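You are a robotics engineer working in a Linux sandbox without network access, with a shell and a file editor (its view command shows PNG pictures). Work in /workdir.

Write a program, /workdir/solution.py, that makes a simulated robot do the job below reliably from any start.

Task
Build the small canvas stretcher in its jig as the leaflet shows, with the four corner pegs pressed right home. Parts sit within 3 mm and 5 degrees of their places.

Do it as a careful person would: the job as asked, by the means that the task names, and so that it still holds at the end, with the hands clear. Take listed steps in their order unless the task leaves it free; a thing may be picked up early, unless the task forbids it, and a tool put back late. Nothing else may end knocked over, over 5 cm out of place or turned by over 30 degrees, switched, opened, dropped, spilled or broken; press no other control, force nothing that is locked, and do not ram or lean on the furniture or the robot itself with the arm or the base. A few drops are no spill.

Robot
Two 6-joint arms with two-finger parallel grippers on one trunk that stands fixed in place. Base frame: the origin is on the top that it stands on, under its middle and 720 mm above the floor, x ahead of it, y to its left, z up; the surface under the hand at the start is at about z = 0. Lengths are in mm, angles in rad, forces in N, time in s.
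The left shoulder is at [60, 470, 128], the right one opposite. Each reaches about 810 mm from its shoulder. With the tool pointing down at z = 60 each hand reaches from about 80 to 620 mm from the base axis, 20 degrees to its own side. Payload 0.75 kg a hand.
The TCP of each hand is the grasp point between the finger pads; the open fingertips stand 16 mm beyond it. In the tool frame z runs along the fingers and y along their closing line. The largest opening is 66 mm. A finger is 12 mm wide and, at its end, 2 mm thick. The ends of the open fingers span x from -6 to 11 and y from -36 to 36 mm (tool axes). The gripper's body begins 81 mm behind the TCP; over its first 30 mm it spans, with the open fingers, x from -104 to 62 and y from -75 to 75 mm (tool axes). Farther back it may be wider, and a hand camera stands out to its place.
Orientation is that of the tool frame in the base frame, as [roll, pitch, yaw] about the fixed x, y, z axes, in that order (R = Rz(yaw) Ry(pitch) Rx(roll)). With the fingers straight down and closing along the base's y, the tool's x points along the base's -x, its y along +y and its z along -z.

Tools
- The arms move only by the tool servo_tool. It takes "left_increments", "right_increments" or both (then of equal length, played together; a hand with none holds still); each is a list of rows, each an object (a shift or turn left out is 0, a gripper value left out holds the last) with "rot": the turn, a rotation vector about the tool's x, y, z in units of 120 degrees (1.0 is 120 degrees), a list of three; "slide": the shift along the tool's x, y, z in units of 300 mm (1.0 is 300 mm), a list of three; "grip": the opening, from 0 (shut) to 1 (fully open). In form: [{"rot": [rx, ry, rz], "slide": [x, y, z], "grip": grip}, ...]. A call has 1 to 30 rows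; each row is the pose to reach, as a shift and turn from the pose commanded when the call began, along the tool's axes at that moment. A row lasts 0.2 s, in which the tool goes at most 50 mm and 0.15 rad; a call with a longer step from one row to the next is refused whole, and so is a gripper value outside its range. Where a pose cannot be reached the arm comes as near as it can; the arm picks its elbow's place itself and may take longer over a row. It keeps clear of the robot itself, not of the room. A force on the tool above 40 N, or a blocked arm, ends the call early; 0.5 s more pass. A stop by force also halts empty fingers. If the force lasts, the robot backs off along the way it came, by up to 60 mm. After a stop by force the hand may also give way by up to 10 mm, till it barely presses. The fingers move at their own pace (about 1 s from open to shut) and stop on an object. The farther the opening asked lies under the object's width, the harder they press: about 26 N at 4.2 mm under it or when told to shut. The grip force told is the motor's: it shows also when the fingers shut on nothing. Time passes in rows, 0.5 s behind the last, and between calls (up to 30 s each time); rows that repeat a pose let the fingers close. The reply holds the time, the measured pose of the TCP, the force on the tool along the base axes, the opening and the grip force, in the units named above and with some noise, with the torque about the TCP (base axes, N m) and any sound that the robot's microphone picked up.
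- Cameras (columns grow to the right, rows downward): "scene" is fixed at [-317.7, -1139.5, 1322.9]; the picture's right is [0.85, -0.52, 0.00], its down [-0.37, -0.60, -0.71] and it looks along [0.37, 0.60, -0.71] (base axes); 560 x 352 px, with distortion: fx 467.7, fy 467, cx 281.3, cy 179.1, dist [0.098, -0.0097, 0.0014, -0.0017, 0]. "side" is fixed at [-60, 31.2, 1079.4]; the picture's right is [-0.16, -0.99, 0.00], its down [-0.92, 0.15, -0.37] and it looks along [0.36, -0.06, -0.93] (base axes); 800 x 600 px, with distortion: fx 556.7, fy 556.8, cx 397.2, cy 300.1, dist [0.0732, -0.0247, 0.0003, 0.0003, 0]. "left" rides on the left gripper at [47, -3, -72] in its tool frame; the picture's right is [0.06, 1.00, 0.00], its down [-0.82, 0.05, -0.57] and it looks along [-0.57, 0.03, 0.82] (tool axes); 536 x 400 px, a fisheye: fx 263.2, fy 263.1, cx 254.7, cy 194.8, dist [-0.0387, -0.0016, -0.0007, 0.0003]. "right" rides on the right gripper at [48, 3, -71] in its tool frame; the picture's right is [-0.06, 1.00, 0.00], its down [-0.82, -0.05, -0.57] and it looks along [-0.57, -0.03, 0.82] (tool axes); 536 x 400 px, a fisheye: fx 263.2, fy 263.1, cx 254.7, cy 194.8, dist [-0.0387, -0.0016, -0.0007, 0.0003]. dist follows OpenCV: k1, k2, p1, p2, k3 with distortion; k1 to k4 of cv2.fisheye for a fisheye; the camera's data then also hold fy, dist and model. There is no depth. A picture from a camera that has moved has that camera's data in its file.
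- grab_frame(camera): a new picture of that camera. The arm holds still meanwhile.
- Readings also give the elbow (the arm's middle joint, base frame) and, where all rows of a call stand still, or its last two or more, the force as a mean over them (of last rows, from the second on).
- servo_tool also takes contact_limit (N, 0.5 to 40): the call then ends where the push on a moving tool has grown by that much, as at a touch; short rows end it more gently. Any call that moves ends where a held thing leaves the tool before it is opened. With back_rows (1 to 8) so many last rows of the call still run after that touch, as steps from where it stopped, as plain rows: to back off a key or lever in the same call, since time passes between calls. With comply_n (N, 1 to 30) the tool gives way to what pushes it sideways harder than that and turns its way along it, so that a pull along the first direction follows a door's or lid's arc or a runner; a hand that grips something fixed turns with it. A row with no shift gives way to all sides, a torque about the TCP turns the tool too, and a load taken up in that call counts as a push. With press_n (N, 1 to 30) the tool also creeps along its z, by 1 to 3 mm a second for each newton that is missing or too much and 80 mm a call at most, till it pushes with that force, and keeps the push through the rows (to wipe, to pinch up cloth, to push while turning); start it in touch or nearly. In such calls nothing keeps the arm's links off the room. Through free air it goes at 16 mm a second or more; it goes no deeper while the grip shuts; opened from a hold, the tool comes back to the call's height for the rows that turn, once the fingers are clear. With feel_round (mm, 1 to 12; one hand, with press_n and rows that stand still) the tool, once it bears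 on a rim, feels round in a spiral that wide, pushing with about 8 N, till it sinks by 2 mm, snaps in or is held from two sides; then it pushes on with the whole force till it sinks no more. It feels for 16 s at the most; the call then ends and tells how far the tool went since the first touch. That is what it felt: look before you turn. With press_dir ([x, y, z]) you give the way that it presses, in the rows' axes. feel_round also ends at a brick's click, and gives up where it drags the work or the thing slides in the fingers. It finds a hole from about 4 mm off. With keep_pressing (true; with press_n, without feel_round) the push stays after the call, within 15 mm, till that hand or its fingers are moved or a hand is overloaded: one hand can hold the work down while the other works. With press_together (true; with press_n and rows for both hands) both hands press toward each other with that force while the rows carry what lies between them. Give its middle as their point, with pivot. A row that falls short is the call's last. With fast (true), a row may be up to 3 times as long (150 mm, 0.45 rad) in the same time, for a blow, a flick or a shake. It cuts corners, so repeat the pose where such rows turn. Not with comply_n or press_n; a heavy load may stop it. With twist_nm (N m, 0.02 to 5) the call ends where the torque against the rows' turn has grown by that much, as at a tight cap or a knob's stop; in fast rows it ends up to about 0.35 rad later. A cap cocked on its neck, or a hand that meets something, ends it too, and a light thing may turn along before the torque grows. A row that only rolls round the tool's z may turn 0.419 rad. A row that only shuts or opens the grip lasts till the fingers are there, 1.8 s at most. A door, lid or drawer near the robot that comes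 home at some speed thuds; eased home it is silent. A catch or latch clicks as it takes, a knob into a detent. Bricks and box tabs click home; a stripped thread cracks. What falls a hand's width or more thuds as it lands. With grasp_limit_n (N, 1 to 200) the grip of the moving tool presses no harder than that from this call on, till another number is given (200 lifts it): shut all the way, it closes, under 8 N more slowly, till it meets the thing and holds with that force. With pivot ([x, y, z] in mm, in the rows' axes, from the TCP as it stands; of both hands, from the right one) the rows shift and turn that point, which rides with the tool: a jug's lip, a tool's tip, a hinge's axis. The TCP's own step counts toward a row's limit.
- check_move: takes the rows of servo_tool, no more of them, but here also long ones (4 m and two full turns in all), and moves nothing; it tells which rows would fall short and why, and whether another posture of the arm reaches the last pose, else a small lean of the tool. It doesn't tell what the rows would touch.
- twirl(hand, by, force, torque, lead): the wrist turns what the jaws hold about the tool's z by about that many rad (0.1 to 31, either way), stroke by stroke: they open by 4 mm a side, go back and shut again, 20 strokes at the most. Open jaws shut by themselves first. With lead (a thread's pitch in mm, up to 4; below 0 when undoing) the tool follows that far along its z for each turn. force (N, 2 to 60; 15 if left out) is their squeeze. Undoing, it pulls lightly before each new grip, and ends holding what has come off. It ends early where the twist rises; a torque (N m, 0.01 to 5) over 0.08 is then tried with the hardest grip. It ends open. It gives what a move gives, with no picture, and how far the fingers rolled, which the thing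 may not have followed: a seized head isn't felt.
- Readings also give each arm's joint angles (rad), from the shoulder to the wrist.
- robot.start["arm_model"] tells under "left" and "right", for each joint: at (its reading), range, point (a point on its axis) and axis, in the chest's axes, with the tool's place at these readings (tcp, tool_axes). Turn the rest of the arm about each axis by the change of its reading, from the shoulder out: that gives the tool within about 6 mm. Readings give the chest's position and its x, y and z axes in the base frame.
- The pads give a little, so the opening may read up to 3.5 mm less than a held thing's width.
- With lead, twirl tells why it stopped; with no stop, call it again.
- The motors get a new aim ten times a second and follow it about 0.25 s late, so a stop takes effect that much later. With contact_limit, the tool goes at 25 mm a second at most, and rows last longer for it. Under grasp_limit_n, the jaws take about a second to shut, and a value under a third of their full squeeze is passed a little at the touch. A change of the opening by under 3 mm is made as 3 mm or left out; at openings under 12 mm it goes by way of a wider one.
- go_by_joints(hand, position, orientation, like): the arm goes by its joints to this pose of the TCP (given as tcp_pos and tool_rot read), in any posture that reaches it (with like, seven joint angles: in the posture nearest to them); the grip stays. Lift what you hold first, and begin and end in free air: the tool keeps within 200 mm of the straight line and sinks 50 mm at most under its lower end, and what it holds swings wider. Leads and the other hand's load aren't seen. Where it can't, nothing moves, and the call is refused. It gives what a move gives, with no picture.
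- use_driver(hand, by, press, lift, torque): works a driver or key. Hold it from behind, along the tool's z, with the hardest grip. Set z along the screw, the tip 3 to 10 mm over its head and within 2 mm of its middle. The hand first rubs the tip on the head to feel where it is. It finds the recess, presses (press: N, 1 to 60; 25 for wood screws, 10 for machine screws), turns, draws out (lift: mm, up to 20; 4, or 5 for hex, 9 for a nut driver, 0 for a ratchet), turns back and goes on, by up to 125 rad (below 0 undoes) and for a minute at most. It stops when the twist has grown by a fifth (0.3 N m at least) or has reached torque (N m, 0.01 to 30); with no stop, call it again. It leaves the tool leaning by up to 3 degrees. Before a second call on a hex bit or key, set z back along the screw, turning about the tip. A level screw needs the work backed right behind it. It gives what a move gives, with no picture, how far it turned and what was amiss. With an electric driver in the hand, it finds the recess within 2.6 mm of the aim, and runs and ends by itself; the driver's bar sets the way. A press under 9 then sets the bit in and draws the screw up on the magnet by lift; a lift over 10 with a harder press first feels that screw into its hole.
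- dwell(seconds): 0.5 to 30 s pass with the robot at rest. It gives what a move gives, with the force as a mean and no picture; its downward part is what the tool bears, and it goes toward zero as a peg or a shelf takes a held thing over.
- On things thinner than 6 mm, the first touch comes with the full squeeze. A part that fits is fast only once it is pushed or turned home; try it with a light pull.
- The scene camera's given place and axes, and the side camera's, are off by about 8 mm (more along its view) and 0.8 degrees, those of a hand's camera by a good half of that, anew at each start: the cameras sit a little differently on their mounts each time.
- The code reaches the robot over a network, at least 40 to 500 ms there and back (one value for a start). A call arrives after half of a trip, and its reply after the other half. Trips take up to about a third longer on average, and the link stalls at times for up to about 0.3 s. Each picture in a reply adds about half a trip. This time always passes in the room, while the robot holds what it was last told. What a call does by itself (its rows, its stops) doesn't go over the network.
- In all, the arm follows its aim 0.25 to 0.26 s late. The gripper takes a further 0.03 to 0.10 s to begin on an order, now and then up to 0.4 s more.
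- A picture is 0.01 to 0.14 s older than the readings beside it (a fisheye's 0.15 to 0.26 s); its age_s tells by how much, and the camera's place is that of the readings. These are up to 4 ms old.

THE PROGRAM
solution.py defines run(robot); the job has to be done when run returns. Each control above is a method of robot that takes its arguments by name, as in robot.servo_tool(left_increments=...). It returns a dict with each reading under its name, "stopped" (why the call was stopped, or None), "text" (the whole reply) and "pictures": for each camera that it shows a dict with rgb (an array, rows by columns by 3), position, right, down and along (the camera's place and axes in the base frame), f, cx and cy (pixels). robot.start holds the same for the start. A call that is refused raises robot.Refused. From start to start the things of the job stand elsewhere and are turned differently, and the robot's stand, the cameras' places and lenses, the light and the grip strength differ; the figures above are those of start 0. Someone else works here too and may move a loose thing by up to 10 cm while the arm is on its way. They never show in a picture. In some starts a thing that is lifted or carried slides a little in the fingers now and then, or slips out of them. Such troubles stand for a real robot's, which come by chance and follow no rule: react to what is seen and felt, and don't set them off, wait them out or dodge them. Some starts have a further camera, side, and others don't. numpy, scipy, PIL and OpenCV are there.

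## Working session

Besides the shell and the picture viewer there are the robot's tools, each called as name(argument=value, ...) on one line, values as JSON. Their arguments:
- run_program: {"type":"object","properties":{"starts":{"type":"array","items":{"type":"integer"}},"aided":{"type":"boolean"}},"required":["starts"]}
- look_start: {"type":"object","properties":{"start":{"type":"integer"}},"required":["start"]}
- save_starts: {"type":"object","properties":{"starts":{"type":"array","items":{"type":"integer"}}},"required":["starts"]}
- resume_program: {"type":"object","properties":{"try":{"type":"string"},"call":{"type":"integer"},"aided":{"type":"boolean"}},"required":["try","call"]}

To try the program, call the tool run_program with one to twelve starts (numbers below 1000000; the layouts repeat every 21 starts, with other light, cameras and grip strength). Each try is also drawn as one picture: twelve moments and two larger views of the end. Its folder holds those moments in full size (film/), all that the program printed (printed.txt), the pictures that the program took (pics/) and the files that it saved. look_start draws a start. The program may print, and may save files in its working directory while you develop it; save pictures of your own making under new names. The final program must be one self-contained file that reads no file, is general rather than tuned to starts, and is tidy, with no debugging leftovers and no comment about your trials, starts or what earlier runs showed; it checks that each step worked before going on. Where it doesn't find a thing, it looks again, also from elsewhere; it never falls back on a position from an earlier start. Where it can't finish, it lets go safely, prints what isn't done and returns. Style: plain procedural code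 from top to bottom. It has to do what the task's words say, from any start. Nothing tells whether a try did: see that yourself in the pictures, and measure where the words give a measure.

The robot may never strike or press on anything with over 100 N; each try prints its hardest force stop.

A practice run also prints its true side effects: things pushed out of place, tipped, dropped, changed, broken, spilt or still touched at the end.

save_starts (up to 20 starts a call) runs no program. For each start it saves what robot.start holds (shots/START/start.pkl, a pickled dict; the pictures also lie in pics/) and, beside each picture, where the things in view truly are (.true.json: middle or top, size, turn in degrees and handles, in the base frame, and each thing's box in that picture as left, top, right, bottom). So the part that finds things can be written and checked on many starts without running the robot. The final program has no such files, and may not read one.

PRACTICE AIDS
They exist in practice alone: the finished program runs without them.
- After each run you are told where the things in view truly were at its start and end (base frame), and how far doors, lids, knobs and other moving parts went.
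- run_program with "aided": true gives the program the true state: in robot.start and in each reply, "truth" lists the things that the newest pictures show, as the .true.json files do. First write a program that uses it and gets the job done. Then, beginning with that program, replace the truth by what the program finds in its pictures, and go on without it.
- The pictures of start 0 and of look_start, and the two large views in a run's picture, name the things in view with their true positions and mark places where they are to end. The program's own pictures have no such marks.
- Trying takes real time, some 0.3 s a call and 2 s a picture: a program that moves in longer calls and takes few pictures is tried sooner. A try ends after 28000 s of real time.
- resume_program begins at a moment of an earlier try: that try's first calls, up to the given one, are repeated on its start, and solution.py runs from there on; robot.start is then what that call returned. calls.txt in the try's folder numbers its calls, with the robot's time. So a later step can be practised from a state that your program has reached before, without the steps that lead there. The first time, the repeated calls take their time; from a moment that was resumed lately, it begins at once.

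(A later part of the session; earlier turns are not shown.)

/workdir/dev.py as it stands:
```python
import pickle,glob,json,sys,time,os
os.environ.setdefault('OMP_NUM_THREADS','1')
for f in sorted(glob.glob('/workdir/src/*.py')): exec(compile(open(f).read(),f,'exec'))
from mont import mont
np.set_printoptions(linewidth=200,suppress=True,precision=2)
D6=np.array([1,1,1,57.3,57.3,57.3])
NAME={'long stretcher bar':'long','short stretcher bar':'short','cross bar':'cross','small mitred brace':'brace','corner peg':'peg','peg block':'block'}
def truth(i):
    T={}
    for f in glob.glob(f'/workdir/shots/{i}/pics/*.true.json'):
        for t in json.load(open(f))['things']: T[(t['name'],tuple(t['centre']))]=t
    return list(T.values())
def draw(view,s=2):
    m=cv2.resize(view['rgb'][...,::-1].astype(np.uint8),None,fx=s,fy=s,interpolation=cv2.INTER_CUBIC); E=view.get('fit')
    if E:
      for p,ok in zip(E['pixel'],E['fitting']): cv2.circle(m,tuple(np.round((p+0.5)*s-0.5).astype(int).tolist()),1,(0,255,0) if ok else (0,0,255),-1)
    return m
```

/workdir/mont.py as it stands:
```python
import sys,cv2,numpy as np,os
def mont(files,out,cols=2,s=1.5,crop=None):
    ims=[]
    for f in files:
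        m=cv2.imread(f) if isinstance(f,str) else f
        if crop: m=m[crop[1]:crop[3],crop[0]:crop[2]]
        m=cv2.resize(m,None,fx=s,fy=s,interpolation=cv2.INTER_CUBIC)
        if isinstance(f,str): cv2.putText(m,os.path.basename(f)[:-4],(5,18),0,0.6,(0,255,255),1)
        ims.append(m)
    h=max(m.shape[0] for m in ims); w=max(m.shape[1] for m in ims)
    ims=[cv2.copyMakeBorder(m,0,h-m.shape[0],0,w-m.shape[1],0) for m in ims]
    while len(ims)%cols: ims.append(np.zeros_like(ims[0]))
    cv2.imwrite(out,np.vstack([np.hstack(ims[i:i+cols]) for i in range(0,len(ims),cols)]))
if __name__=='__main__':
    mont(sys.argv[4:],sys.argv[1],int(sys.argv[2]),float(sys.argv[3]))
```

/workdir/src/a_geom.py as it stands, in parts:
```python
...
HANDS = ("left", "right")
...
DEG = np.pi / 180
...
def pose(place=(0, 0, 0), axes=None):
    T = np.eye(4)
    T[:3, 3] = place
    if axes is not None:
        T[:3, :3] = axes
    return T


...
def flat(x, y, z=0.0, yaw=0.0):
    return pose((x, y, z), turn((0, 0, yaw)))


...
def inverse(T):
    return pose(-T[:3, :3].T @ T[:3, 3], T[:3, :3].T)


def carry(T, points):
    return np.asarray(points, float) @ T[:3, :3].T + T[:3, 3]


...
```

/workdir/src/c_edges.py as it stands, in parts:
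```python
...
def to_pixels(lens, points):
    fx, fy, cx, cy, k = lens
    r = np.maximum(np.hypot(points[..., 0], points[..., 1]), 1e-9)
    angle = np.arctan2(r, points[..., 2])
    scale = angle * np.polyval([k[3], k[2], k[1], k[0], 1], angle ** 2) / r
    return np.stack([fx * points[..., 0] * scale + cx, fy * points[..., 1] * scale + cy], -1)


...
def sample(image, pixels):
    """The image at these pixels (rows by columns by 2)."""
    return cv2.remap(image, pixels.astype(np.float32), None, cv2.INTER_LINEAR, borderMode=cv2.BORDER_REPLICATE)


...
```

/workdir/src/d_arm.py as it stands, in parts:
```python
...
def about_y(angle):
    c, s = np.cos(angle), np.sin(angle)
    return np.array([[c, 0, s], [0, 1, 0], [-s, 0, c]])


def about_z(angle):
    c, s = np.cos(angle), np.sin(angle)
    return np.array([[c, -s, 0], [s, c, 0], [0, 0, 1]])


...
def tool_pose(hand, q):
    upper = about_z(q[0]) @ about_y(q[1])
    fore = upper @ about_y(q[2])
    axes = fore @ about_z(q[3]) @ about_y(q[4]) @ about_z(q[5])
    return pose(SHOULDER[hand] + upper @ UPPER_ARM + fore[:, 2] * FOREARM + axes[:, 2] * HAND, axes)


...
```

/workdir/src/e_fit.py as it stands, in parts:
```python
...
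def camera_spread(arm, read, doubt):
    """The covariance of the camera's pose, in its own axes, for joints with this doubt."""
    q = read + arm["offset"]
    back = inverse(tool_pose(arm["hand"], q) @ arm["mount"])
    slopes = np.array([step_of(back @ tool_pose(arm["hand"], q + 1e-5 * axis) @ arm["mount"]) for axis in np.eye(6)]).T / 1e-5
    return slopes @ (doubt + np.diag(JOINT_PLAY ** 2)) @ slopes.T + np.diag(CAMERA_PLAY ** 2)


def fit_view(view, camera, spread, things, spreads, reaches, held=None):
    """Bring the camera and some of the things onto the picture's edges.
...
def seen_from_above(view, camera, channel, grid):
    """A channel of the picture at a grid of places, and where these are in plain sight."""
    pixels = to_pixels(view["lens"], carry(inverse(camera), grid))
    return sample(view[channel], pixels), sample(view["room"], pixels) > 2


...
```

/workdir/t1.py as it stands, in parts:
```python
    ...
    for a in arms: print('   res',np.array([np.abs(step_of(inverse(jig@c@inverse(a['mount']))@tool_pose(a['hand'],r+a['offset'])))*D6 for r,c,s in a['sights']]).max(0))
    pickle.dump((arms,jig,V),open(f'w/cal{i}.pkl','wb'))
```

```bash
cd /workdir; cat > src/f_find.py <<'E'


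# ---------------------------------------------------------------- finding the parts

COUNT = dict(long=2, short=2, cross=1, brace=4, block=1, peg=4)
HALF = dict(jig=(137.5, 167.5), long=(150, 15), short=(120, 15), cross=(120, 15), brace=(75.6, 12), block=(75, 18))
MAP_CORNER, MAP_SIZE, MAP_CELL = np.array([-100.0, -720.0]), (420, 680), 2.0


def is_lying(thing):
    return thing["kind"] == "peg" and abs(thing["pose"][2, 2]) < 0.7


def lying_peg(x, y, heading, floor=0.0):
    return pose((x, y, floor + 5), about_z(heading) @ about_y(np.pi / 2))


def resting_spread(thing, shift, spin):
    """The covariance of a resting thing's pose: it may be shifted and turned on what it rests on."""
    axes = block_diag(thing["pose"][:3, :3], thing["pose"][:3, :3])
    return axes.T @ np.diag([shift, shift, 0.2, 0.002, 0.002, spin]) ** 2 @ axes


def on_table(jig, points):
    """Whether places lie on the open table: short of its edges, the wall and the leaflet."""
    x, y = points[..., 0] - jig[0, 3], points[..., 1] - jig[1, 3]
    return (x > -400) & (x < 345) & (y > -575) & (y < 560) & ((x < 175) | (np.abs(y) > 190))


def table_map(views, jig, z):
    """Shade and hue of the table from above at height z, over those of the bare table; not a number where unseen."""
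    grid = np.stack(np.meshgrid(*[np.arange(n) * MAP_CELL for n in MAP_SIZE], [z], indexing="ij"), -1)[:, :, 0]
    grid[..., :2] += MAP_CORNER
    table = on_table(jig, grid)
    bare = table & (np.abs(carry(inverse(jig), grid)[..., :2]) > HALF["jig"]).any(2)
    total, weights = np.zeros((*MAP_SIZE, 2)), np.zeros(MAP_SIZE)
    for view in views:
        tint, clear = seen_from_above(view, view["camera"], "tint", grid)
        away = grid - view["camera"][:3, 3]
        steep = -away[..., 2] / np.linalg.norm(away, axis=2)
        clear &= table & (steep > 0.45)
        if (clear & bare).sum() < 500:
            continue
        tint, plain = tint[..., :2], np.float32(clear & bare)
        level = np.percentile(tint[plain > 0], 35, axis=0)
        for allowed in ((1.5, 0.2), (0.45, 0.2)):
            chosen = np.float32(plain * (np.abs(tint - level) < allowed).all(2))
            sums = np.dstack([tint * chosen[..., None], chosen])
            sums = cv2.resize(cv2.GaussianBlur(cv2.resize(sums, None, fx=0.25, fy=0.25, interpolation=cv2.INTER_AREA), (0, 0), 5), MAP_SIZE[::-1])
            level = (sums[..., :2] + 1e-3 * level) / (sums[..., 2:] + 1e-3)
        weight = clear * steep ** 8 * (300 / np.linalg.norm(away, axis=2)) ** 2
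        total, weights = total + (tint - level) * weight[..., None], weights + weight
    return total / np.where(weights > 0, weights, np.nan)[..., None]


def pattern_for(kind):
    """Groups of places on a part that must look like it, and groups round it and in its holes that must not."""
    def line(a, b, count):
        return np.linspace(a, b, count)

    if kind == "peg":
        return ([line((a * 2, 0), (a * 13, 0), 3) for a in (-1, 1)],
                [line((-12, b * 10), (12, b * 10), 4) for b in (-1, 1)] + [line((a * 24, -2), (a * 24, 2), 2) for a in (-1, 1)])
    (length, width), mitre = HALF[kind], kind == "brace"
    inside = [line((a * 8, b * (width - 5)), (a * (length - 5 - mitre * (15 + 7 * b)), b * (width - 5)), 6)
              for a in (-1, 1) for b in (-1, 1)]
    outside = [line((-0.6 * length, b * (width + 5)), (0.6 * length, b * (width + 5)), 8) for b in (-1, 1)]
    outside += [line((a * (length + 7 - 3 * mitre), -7), (a * (length + 7 - 17 * mitre), 7), 3) for a in (-1, 1)]
    if kind == "cross":
        return inside + [np.array([(-105.0, 0), (105, 0)])], outside
    return inside, outside + [np.array([bore[:2] for bore in KIT[kind]["bores"]], float)]


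def match_pattern(looks, kind, count):
    """The best places (score, x, y, yaw) for a kind of part in a map of how much each cell looks like it."""
    inside, outside = pattern_for(kind)
    padded = np.pad(np.nan_to_num(looks, nan=0.45).astype(np.float32), 90, constant_values=0.45)
    cells = np.argwhere(padded > 0.55)
    index, values = cells @ (padded.shape[1], 1), padded.ravel()
    best, angles = np.full(len(cells), -1.0), np.zeros(len(cells))
    for yaw in np.arange(0, 360 if kind == "brace" else 180, 10 if kind == "peg" else 3) * DEG:
        alive, levels = np.arange(len(cells)), []
        for number, group in enumerate(inside + outside):
            steps = np.round(group @ about_z(yaw)[:2, :2].T / MAP_CELL).astype(int) @ (padded.shape[1], 1)
            level = values[index[alive, None] + steps].mean(1)
            keep = level > 0.4 if number < len(inside) else np.ones(len(alive), bool)
            alive, levels = alive[keep], [earlier[keep] for earlier in levels] + [level[keep]]
        high, low = np.array(levels[:len(inside)]), np.array(levels[len(inside):])
        score = (high.min(0) + high.mean(0) - low.max(0) - low.mean(0)) / 2
        better = score > best[alive]
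        best[alive[better]], angles[alive[better]] = score[better], yaw
    places, found = (cells - 90) * MAP_CELL + MAP_CORNER, []
    while len(found) < count and len(best) and best.max() > 0.25:
        k = best.argmax()
        found.append((best[k], *places[k], angles[k]))
        best[np.linalg.norm(places - places[k], axis=1) < 20] = -1
    return found


def hull_points(thing):
    """Points all over a thing, no more than some millimetres apart."""
    return carry(thing["pose"], KIT[thing["kind"]]["points"][::3])


def distance_to(thing, points):
    """How far points are outside a thing (a little less than that near its corners); below 0 inside it."""
    points = carry(inverse(thing["pose"]), points)
    return np.min([(points @ normals.T - offsets).max(-1) for normals, offsets, *_ in KIT[thing["kind"]]["solids"]], 0)


def judge(thing, others, views, shift, reaches):
    """Fit a supposed thing in the views that show it best; gives the share of its edges that are really there."""
    points, ranking = hull_points(thing), []
    for number, view in enumerate(views):
        seen = carry(inverse(view["camera"]), points)
        clear = (sample(view["room"], to_pixels(view["lens"], seen)[None]) > 5).mean()
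        ranking.append((clear ** 2 / np.linalg.norm(seen, axis=1).mean() ** 2, clear, number))
    near = [other for other in others if np.linalg.norm(other["pose"][:3, 3] - thing["pose"][:3, 3]) < 330]
    results = []
    for _, clear, number in sorted(ranking, reverse=True)[:2]:
        if clear > 0.35:
            view = views[number]
            _, poses, shares, _ = fit_view(view, view["camera"], view["spread"], [thing] + near,
                                           {0: resting_spread(thing, shift, shift / 40)}, reaches)
            if shares[0][0] >= 12:
                results.append((shares[0][1], poses[0]))
            if results and results[-1][0] > 0.8:
                break
    share, thing["pose"] = max(results, key=lambda result: result[0], default=(0, thing["pose"]))
    return share


def find_parts(views, fixed):
    """All loose parts that these views show; fixed holds the jig and what is seated in it."""
    jig, found = fixed[0]["pose"], []
    shade, hue = table_map(views, jig, 14).transpose(2, 0, 1)
    wood = np.clip((shade + 0.5 * hue) / 1.0, -0.1, 1)
    guesses = [(score, dict(kind=kind, pose=flat(x, y, 0, yaw))) for kind in HALF if kind != "jig"
               for score, x, y, yaw in match_pattern(wood, kind, COUNT[kind] + 3)]
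    shade, hue = table_map(views, jig, 6).transpose(2, 0, 1)
    walnut = np.clip(np.minimum(hue / 0.45, (0.75 - shade) / 0.5), 0, 1)
    guesses += [(score - 1, dict(kind="peg", pose=lying_peg(x, y, yaw))) for score, x, y, yaw in match_pattern(walnut, "peg", 40)]
    for score, thing in sorted(guesses, key=lambda guess: -guess[0]):
        kind = thing["kind"]
        middle = hull_points(thing) * 0.7 + 0.3 * hull_points(thing).mean(0)
        if (sum(other["kind"] == kind for other in fixed + found) >= COUNT[kind]
                or any(distance_to(other, middle).min() < -1 for other in fixed + found)):
            continue
        share = judge(thing, fixed + found, views, 3, (4, 3, 2))
        LOG(kind, round(score, 2), thing["pose"][:2, 3].round(), round(share, 2))
        if share > 0.62:
            found.append(thing)
            for x in (-60, -20, 20, 60) if kind == "block" else ():
                peg = dict(kind="peg", pose=thing["pose"] @ pose((x, 0, 24)))
                share = judge(peg, fixed + found, views, 0.7, (2, 2))
                LOG("  standing", x, round(share, 2))
                if share > 0.62:
                    found.append(peg)
    return found
E
echo 'LOG=print' >> dev.py
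cat > t2.py <<'E'
import dev
from dev import *
for i in map(int,sys.argv[1:]):
    arms,jig,V=pickle.load(open(f'w/cal{i}.pkl','rb')); views=[]; t0=time.time(); LL=[]
    dev.LOG=lambda *a: LL.append(' '.join(map(str,a)))
    for (h,tag),v in V.items():
        if tag[0]=='s':
            a=arms[HANDS.index(h)]; v['camera']=tool_pose(h,v['read']+a['offset'])@a['mount']; v['spread']=camera_spread(a,v['read'],a['doubt']); views.append(v)
    F=find_parts(views,[dict(kind='jig',pose=jig)]); t=time.time()-t0
    T=[t for t in truth(i) if t['name'] in NAME]; miss=[]; err=[]; used=set()
    for tt in T:
        c=[(np.linalg.norm(f['pose'][:2,3]-tt['centre'][:2]),k) for k,f in enumerate(F) if f['kind']==NAME[tt['name']]]
        if c and min(c)[0]<15: err.append(min(c)[0]); used.add(min(c)[1])
        else: miss.append((tt['name'],tt['centre']))
    extra=[(f['kind'],f['pose'][:3,3]) for k,f in enumerate(F) if k not in used]
    print(i,'t%.1f'%t,'maxerr %.1f'%max(err),'MISS',miss,'EXTRA',extra)
    open(f'w/find{i}.txt','w').write('\n'.join(LL))
    s,h=table_map(views,jig,14).transpose(2,0,1); wood=np.nan_to_num(np.clip(s+.5*h,-.1,1),nan=.45); s,h=table_map(views,jig,6).transpose(2,0,1); wal=np.nan_to_num(np.clip(np.minimum(h/.45,(.75-s)/.5),0,1),nan=.45)
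    m=np.uint8(np.dstack([wood*200+25,wood*200+25,np.maximum(wood*200+25,wal*255)]))
    for f in F:
        for p in hull_points(f): cv2.circle(m,tuple(np.int32((p[:2]-MAP_CORNER)/2+.5)[::-1].tolist()),0,(0,200,0))
    cv2.imwrite(f'w/map{i}.png',m[::-1,::-1])
E
python3 t2.py 0 1 3 4 6 7 > w/o1 & python3 t2.py 9 11 13 14 16 19 > w/o2; wait; cat w/o1 w/o2; cat w/find4.txt; python3 mont.py w/a.png 3 1 w/map{0,1,3,4,6,7,9,16,19}.png
```

```text
0 t2.7 maxerr 3.8 MISS [('corner peg', [540.0, -427.0, 5.0])] EXTRA [('block', array([ 436.02, -385.24,   -0.02])), ('peg', array([ 436.37, -445.26,   23.98]))]
1 t2.2 maxerr 8.7 MISS [('corner peg', [516.0, -398.0, 5.0])] EXTRA [('peg', array([ 405.78, -352.33,   23.98]))]
3 t2.0 maxerr 7.9 MISS [('corner peg', [524.0, -351.0, 5.0])] EXTRA [('block', array([ 431.2 , -332.47,   -0.01])), ('peg', array([ 436.85, -272.79,   23.98]))]
4 t1.9 maxerr 12.0 MISS [('corner peg', [397.0, -180.0, 5.0])] EXTRA [('peg', array([ 441.81, -270.49,   24.  ]))]
6 t2.5 maxerr 7.0 MISS [('corner peg', [583.0, -271.0, 5.0])] EXTRA [('peg', array([304.32, 392.91,   5.  ]))]
7 t2.0 maxerr 6.9 MISS [('corner peg', [404.0, -342.0, 5.0])] EXTRA [('block', array([ 438.26, -334.73,   -0.02])), ('peg', array([ 437.85, -274.75,   23.98]))]
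9 t2.9 maxerr 3.6 MISS [] EXTRA [('block', array([ 291.57, -312.19,   -0.01]))]
11 t1.8 maxerr 7.9 MISS [('long stretcher bar', [320.0, 216.0, 17.0]), ('short stretcher bar', [328.0, 334.0, 17.0]), ('long stretcher bar', [316.0, 284.0, 17.0]), ('small mitred brace', [62.0, -270.0, 6.0])] EXTRA [('block', array([ 399.37, -332.58,   -0.02]))]
13 t2.0 maxerr 7.4 MISS [('long stretcher bar', [325.0, 218.0, 17.0])] EXTRA [('block', array([ 438.64, -337.08,   -0.04]))]
14 t2.0 maxerr 5.4 MISS [('corner peg', [587.0, -397.0, 5.0])] EXTRA [('block', array([ 429.42, -327.78,   -0.01])), ('peg', array([ 432.91, -387.55,   23.99]))]
16 t2.2 maxerr 5.3 MISS [('small mitred brace', [75.0, -300.0, 6.0]), ('corner peg', [531.0, -242.0, 5.0])] EXTRA []
19 t2.0 maxerr 6.2 MISS [('corner peg', [526.0, -447.0, 5.0])] EXTRA [('peg', array([ 434.17, -490.86,   24.  ]))]
brace 1.08 [ 298. -335.] 1.0
block 1.08 [ 436. -330.] 0.96
  standing -60 0.53
  standing -20 0.8
  standing 20 0.88
  standing 60 0.67
brace 1.06 [ 131. -248.] 1.0
brace 1.05 [ 222. -351.] 1.0
short 1.04 [389. 350.] 0.99
brace 1.03 [ 379. -330.] 1.0
long 0.99 [375. 218.] 0.99
short 0.98 [ 337. -209.] 0.98
long 0.96 [358. 282.] 0.98
cross 0.71 [372. 444.] 0.93
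peg 0.0 [ 366. -454.] 1.0
```

View /workdir/w/a.png

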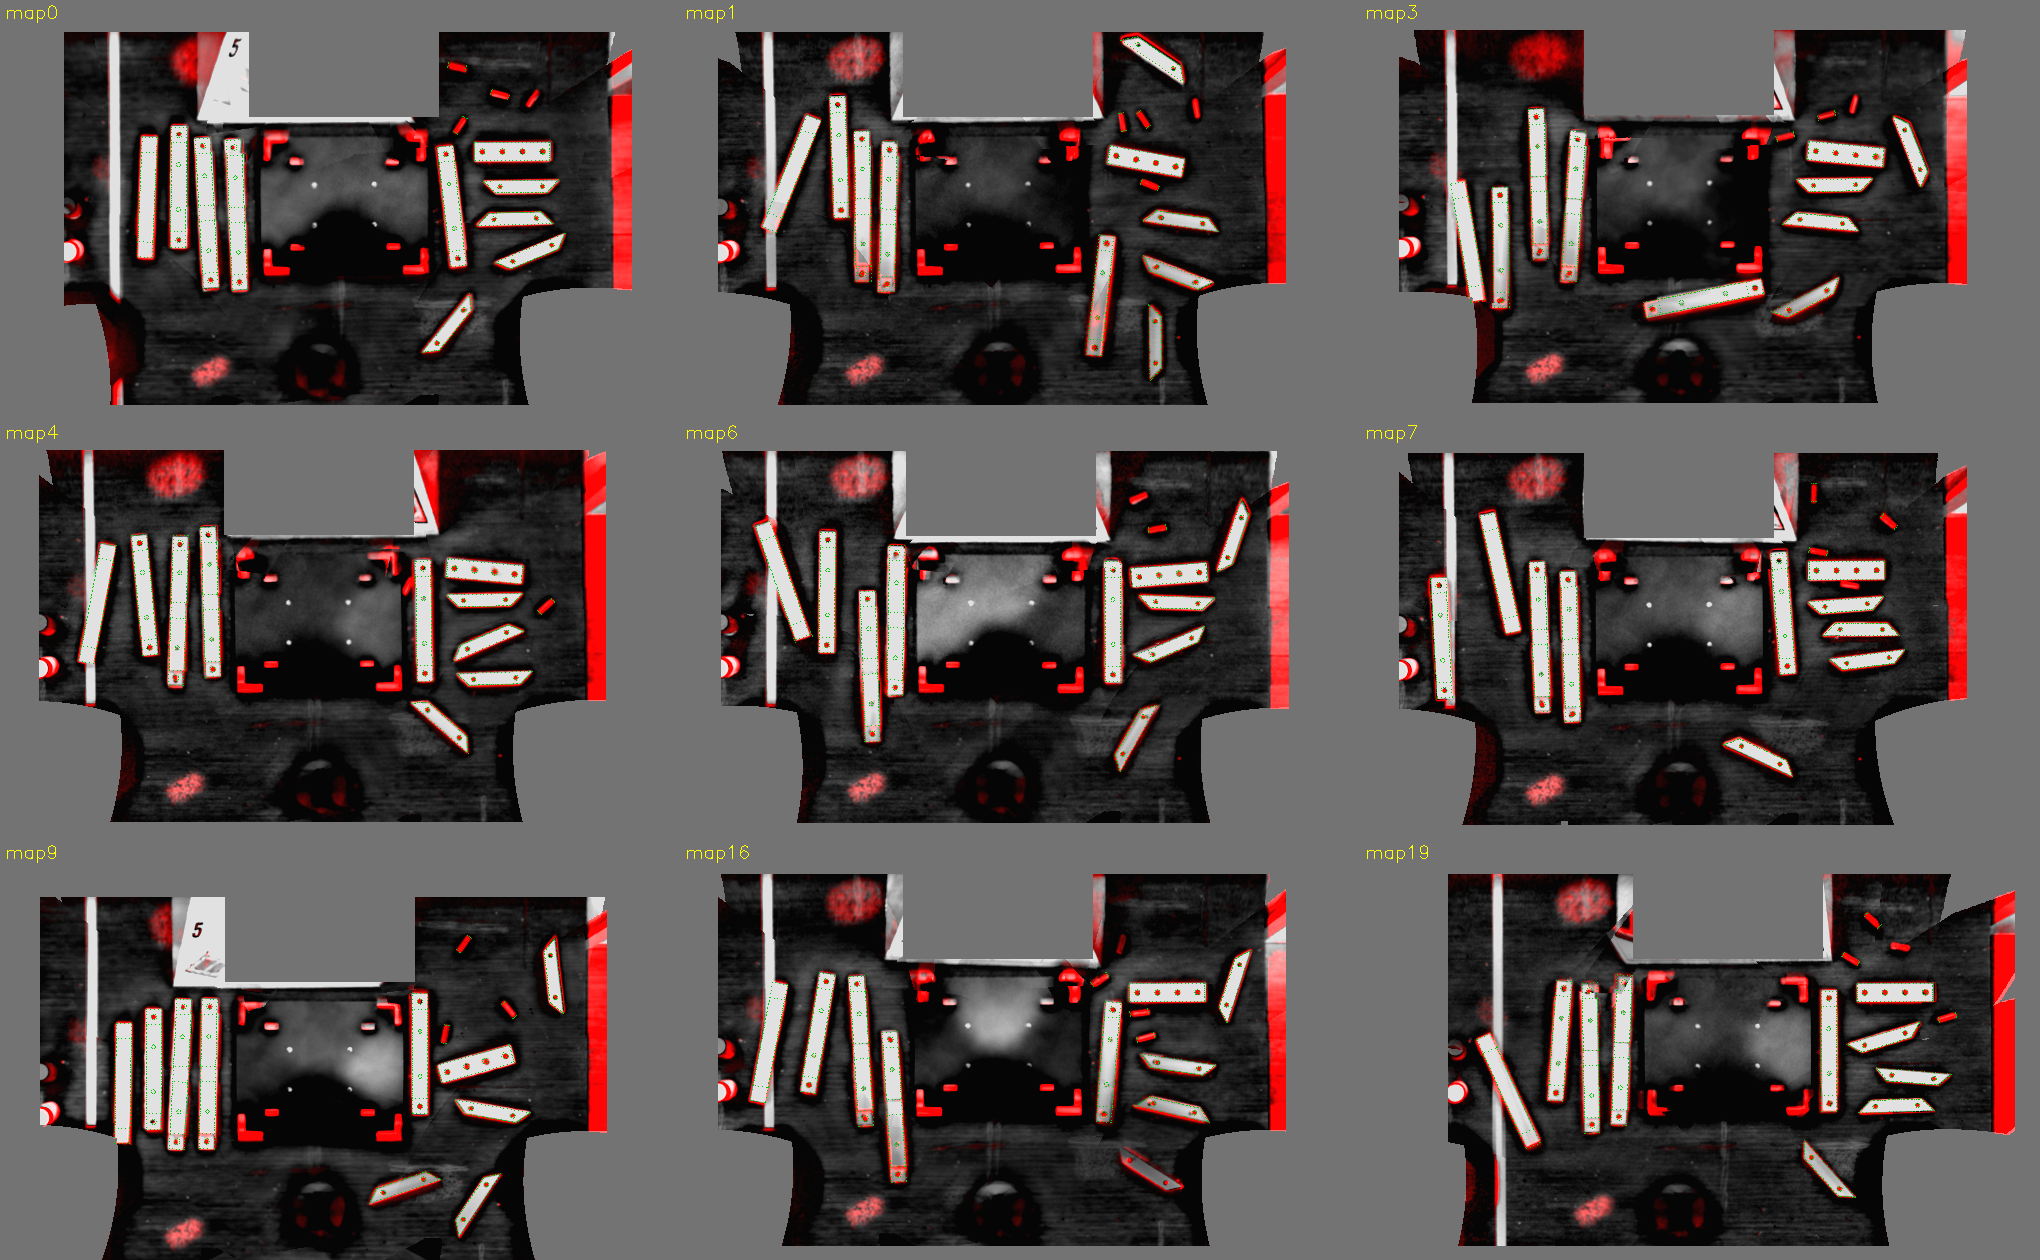

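```bash
cd /workdir; python3 - <<'E'
s=open('/workdir/src/f_find.py').read()
s=s.replace('''        weight = clear * steep ** 8 * (300 / np.linalg.norm(away, axis=2)) ** 2
        total, weights = total + (tint - level) * weight[..., None], weights + weight''','''        headroom = np.clip(-level[..., :1], 0.2, 1)
        weight = clear * steep ** 8 * (300 / np.linalg.norm(away, axis=2) * headroom[..., 0]) ** 2
        total, weights = total + (tint - level) / headroom * weight[..., None], weights + weight''')
a=s.index('def judge')
s=s[:a]+'''def best_views(thing, views):
    """The views that show enough of a thing, the best first."""
    points, ranking = hull_points(thing), []
    for number, view in enumerate(views):
        seen = carry(inverse(view["camera"]), points)
        clear = (sample(view["room"], to_pixels(view["lens"], seen)[None]) > 5).mean()
        if clear > 0.35:
            ranking.append((-clear ** 2 / np.linalg.norm(seen, axis=1).mean() ** 2, number))
    return [views[number] for _, number in sorted(ranking)]


def judge(thing, others, views):
    """Fit a supposed thing in the views that show it best; gives the share of its edges that are really there."""
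    near = [other for other in others if np.linalg.norm(other["pose"][:3, 3] - thing["pose"][:3, 3]) < 330]
    results = [(0, thing["pose"])]
    for view in best_views(thing, views)[:2]:
        _, poses, shares, _ = fit_view(view, view["camera"], view["spread"], [thing] + near,
                                       {0: resting_spread(thing, 3, 0.08)}, (4, 3, 2))
        results.append((shares[0][1] * (shares[0][0] >= 12), poses[0]))
        if results[-1][0] > 0.8:
            break
    share, thing["pose"] = max(results, key=lambda result: result[0])
    return share


def pegs_in_block(block, views):
    """The pegs that stand in the block: each hides some of the bright wood behind its hole."""
    holes = [bore[0] for bore in KIT["block"]["bores"]]
    shafts = np.array([[(x, 0, z) for z in np.arange(23, 42, 1.5)] for x in holes])
    wood = np.array([[(x, y, 18) for x in np.arange(-70, 71, 5) for y in (-12, 12)]])
    dark, weights = np.zeros(4), np.full(4, 1e-9)
    for view in best_views(block, views)[:3]:
        camera, poses, shares, _ = fit_view(view, view["camera"], view["spread"], [block], {0: resting_spread(block, 3, 0.03)}, (5, 3, 2))
        camera = inverse(poses[0]) @ camera
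        eye = camera[:3, 3]
        behind = eye + (shafts - eye) * (eye[2] - 18) / (eye[2] - shafts[..., 2:])
        telling = ((np.abs(behind[..., :2]) < (73, 16)).all(2)
                   & (np.hypot(behind[..., :1] - holes, behind[..., 1:2]).min(2) > 8))
        shade, clear = seen_from_above(view, camera, "shade", shafts)
        bright, bright_clear = seen_from_above(view, camera, "shade", wood)
        if shares[0][1] > 0.6 and bright_clear.any():
            weight = telling * clear / (eye @ eye) ** 2
            dark += (np.clip(np.median(bright[bright_clear]) - shade, 0, 1.2) * weight).sum(1) * 1e10
            weights += weight.sum(1) * 1e10
    LOG("standing", dark / weights, weights)
    return [dict(kind="peg", pose=block["pose"] @ pose((x, 0, 24))) for x, share in zip(holes, dark / weights) if share > 0.55]


def find_parts(views, fixed):
    """All loose parts that these views show; fixed holds the jig and what is seated in it."""
    jig, found = fixed[0]["pose"], []
    shade, hue = table_map(views, jig, 14).transpose(2, 0, 1)
    wood = np.clip(shade + 0.5 * hue, -0.1, 1)
    guesses = [(score, dict(kind=kind, pose=flat(x, y, 0, yaw))) for kind in HALF if kind != "jig"
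               for score, x, y, yaw in match_pattern(wood, kind, COUNT[kind] + 3)]
    shade, hue = table_map(views, jig, 6).transpose(2, 0, 1)
    walnut = np.clip(np.minimum(hue / 0.45, (0.75 - shade) / 0.5), 0, 1)
    guesses += [(score - 1, dict(kind="peg", pose=lying_peg(x, y, yaw))) for score, x, y, yaw in match_pattern(walnut, "peg", 40)]
    for score, thing in sorted(guesses, key=lambda guess: -guess[0]):
        kind = thing["kind"]
        middle = hull_points(thing) * 0.7 + 0.3 * hull_points(thing).mean(0)
        if (sum(other["kind"] == kind for other in fixed + found) >= COUNT[kind]
                or any(distance_to(other, middle).min() < -1 for other in fixed + found)):
            continue
        share = judge(thing, fixed + found, views)
        LOG(kind, round(score, 2), thing["pose"][:2, 3].round(), round(share, 2))
        if share > 0.62:
            found += [thing] + (pegs_in_block(thing, views) if kind == "block" else [])
    return found
'''
open('/workdir/src/f_find.py','w').write(s)
s=open('t2.py').read()
s=s.replace("if k not in used]","if k not in used and f['kind']!='block']")
open('t2.py','w').write(s)
E
python3 t2.py 0 1 3 4 6 7 > w/o1 & python3 t2.py 9 11 13 14 16 19 > w/o2; wait; cat w/o1 w/o2; grep -h standing w/find*.txt; grep peg w/find*.txt | awk '$NF<0.85 || $2<-0.3'; grep -v -e peg -e standing w/find*.txt | awk '$NF<0.85 || $2<0.6'
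python3 mont.py w/a.png 2 1.2 shots/5/pics/000_side.png shots/13/pics/000_side.png
```

```text
0 t2.9 maxerr 3.8 MISS [('corner peg', [540.0, -427.0, 5.0])] EXTRA []
1 t2.2 maxerr 8.7 MISS [] EXTRA []
3 t2.3 maxerr 7.9 MISS [('corner peg', [524.0, -351.0, 5.0])] EXTRA []
4 t2.0 maxerr 12.0 MISS [('corner peg', [397.0, -180.0, 5.0])] EXTRA [('peg', array([ 212.87, -211.99,    5.  ]))]
6 t2.7 maxerr 7.0 MISS [('corner peg', [583.0, -271.0, 5.0])] EXTRA [('peg', array([ 212.64, -228.14,    5.  ]))]
7 t2.3 maxerr 6.9 MISS [('corner peg', [404.0, -342.0, 5.0])] EXTRA [('peg', array([315.99, 330.49,   5.  ]))]
9 t2.7 maxerr 3.6 MISS [] EXTRA []
11 t2.2 maxerr 8.4 MISS [] EXTRA []
13 t2.0 maxerr 7.2 MISS [] EXTRA []
14 t2.2 maxerr 5.4 MISS [] EXTRA []
16 t2.5 maxerr 5.3 MISS [('corner peg', [531.0, -242.0, 5.0])] EXTRA []
19 t2.4 maxerr 7.0 MISS [('long stretcher bar', [305.0, 176.0, 17.0])] EXTRA []
standing [0.   0.01 0.06 0.14] [6.23 6.26 6.   6.56]
standing [0.04 0.02 0.03 0.03] [5.64 6.52 7.08 7.02]
standing [0.05 0.01 1.02 0.01] [4.11 6.23 6.37 6.5 ]
standing [0.04 0.01 0.02 0.03] [4.64 6.24 6.74 6.93]
standing [0.04 0.03 0.02 0.02] [4.69 6.42 6.57 6.71]
standing [0.06 0.02 0.02 0.  ] [4.96 7.29 6.93 7.09]
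standing [0.01 0.01 0.01 0.03] [5.   6.35 3.87 3.87]
standing [1.17 0.08 0.02 0.02] [4.42 6.2  6.38 6.88]
standing [0.   1.09 1.1  0.  ] [4.15 5.85 5.99 6.45]
standing [0.   1.15 1.18 0.01] [3.88 5.9  6.05 5.74]
standing [0.02 0.03 0.01 0.03] [3.82 5.82 5.96 6.11]
standing [0.06 1.2  0.07 0.03] [2.72 3.54 4.73 6.84]
w/find0.txt:peg -0.0 [ 550. -361.] 0.76
w/find0.txt:peg -0.02 [ 541. -426.] 0.5
w/find0.txt:peg -0.05 [468. 339.] 0.15
w/find0.txt:peg -0.12 [490. 280.] 0
w/find0.txt:peg -0.13 [ 606. -275.] 0.75
w/find0.txt:peg -0.15 [ 448. -252.] 0
w/find0.txt:peg -0.15 [242. 280.] 0.57
w/find0.txt:peg -0.21 [441. 263.] 0.3
w/find0.txt:peg -0.23 [ 204. -279.] 0.35
w/find0.txt:peg -0.24 [261. 266.] 0.56
w/find0.txt:peg -0.25 [467. 230.] 0.07
w/find0.txt:peg -0.26 [224. 486.] 0.46
w/find0.txt:peg -0.26 [ 419. -452.] 0.2
w/find0.txt:peg -0.26 [  34. -219.] 0.42
w/find0.txt:peg -0.27 [418. 263.] 0.18
w/find0.txt:peg -0.27 [251. 487.] 0.23
w/find0.txt:peg -0.27 [398. 262.] 0.16
w/find1.txt:peg -0.01 [ 522. -394.] 0.73
w/find11.txt:peg 0.0 [ 446. -452.] 0.71
w/find13.txt:peg -0.0 [ 561. -272.] 0.83
w/find14.txt:peg -0.06 [ 423. -423.] 0.7
w/find14.txt:peg -0.13 [ 588. -394.] 0.82
w/find16.txt:peg -0.03 [ 394. -279.] 0.73
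w/find16.txt:peg -0.11 [454. 437.] 0.4
w/find16.txt:peg -0.16 [ 114. -269.] 0.35
w/find16.txt:peg -0.17 [440. 365.] 0.06
w/find16.txt:peg -0.2 [231. 380.] 0.55
w/find16.txt:peg -0.2 [213. 487.] 0.38
w/find16.txt:peg -0.24 [235. 498.] 0.14
w/find16.txt:peg -0.26 [451. 331.] 0.27
w/find19.txt:peg -0.0 [ 384. -536.] 0.83
w/find3.txt:peg -0.01 [ 530. -350.] 0.41
w/find3.txt:peg -0.05 [ 508. -295.] 0.84
w/find3.txt:peg -0.12 [118.  69.] 0.53
w/find3.txt:peg -0.16 [ 377. -477.] 0.27
w/find3.txt:peg -0.2 [ 105. -202.] 0.48
w/find3.txt:peg -0.22 [ 290. -221.] 0.58
w/find3.txt:peg -0.23 [138.  54.] 0.46
w/find3.txt:peg -0.23 [122. 366.] 0.27
w/find3.txt:peg -0.25 [148. 392.] 0
w/find4.txt:peg -0.15 [ 213. -212.] 0.71
w/find6.txt:peg -0.03 [ 582. -277.] 0.55
w/find6.txt:peg -0.11 [385. 363.] 0.31
w/find6.txt:peg -0.14 [501. 361.] 0.24
w/find6.txt:peg -0.15 [407. 363.] 0.48
w/find6.txt:peg -0.15 [522. 343.] 0.25
w/find6.txt:peg -0.19 [274. 345.] 0.53
w/find6.txt:peg -0.21 [ 213. -228.] 0.62
w/find7.txt:peg -0.02 [ 476. -277.] 0.64
w/find7.txt:peg -0.04 [ 536. -419.] 0.71
w/find7.txt:peg -0.1 [ 245. -314.] 0.47
w/find7.txt:peg -0.11 [556. 382.] 0.17
w/find7.txt:peg -0.16 [316. 330.] 0.63
w/find9.txt:peg 0.0 [ 399. -378.] 0.74
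w/find1.txt:brace 0.95 [ 626. -312.] 0.82
w/find16.txt:brace 0.83 [  75. -297.] 0.8
w/find9.txt:brace 1.09 [ 466. -467.] 0.82
```

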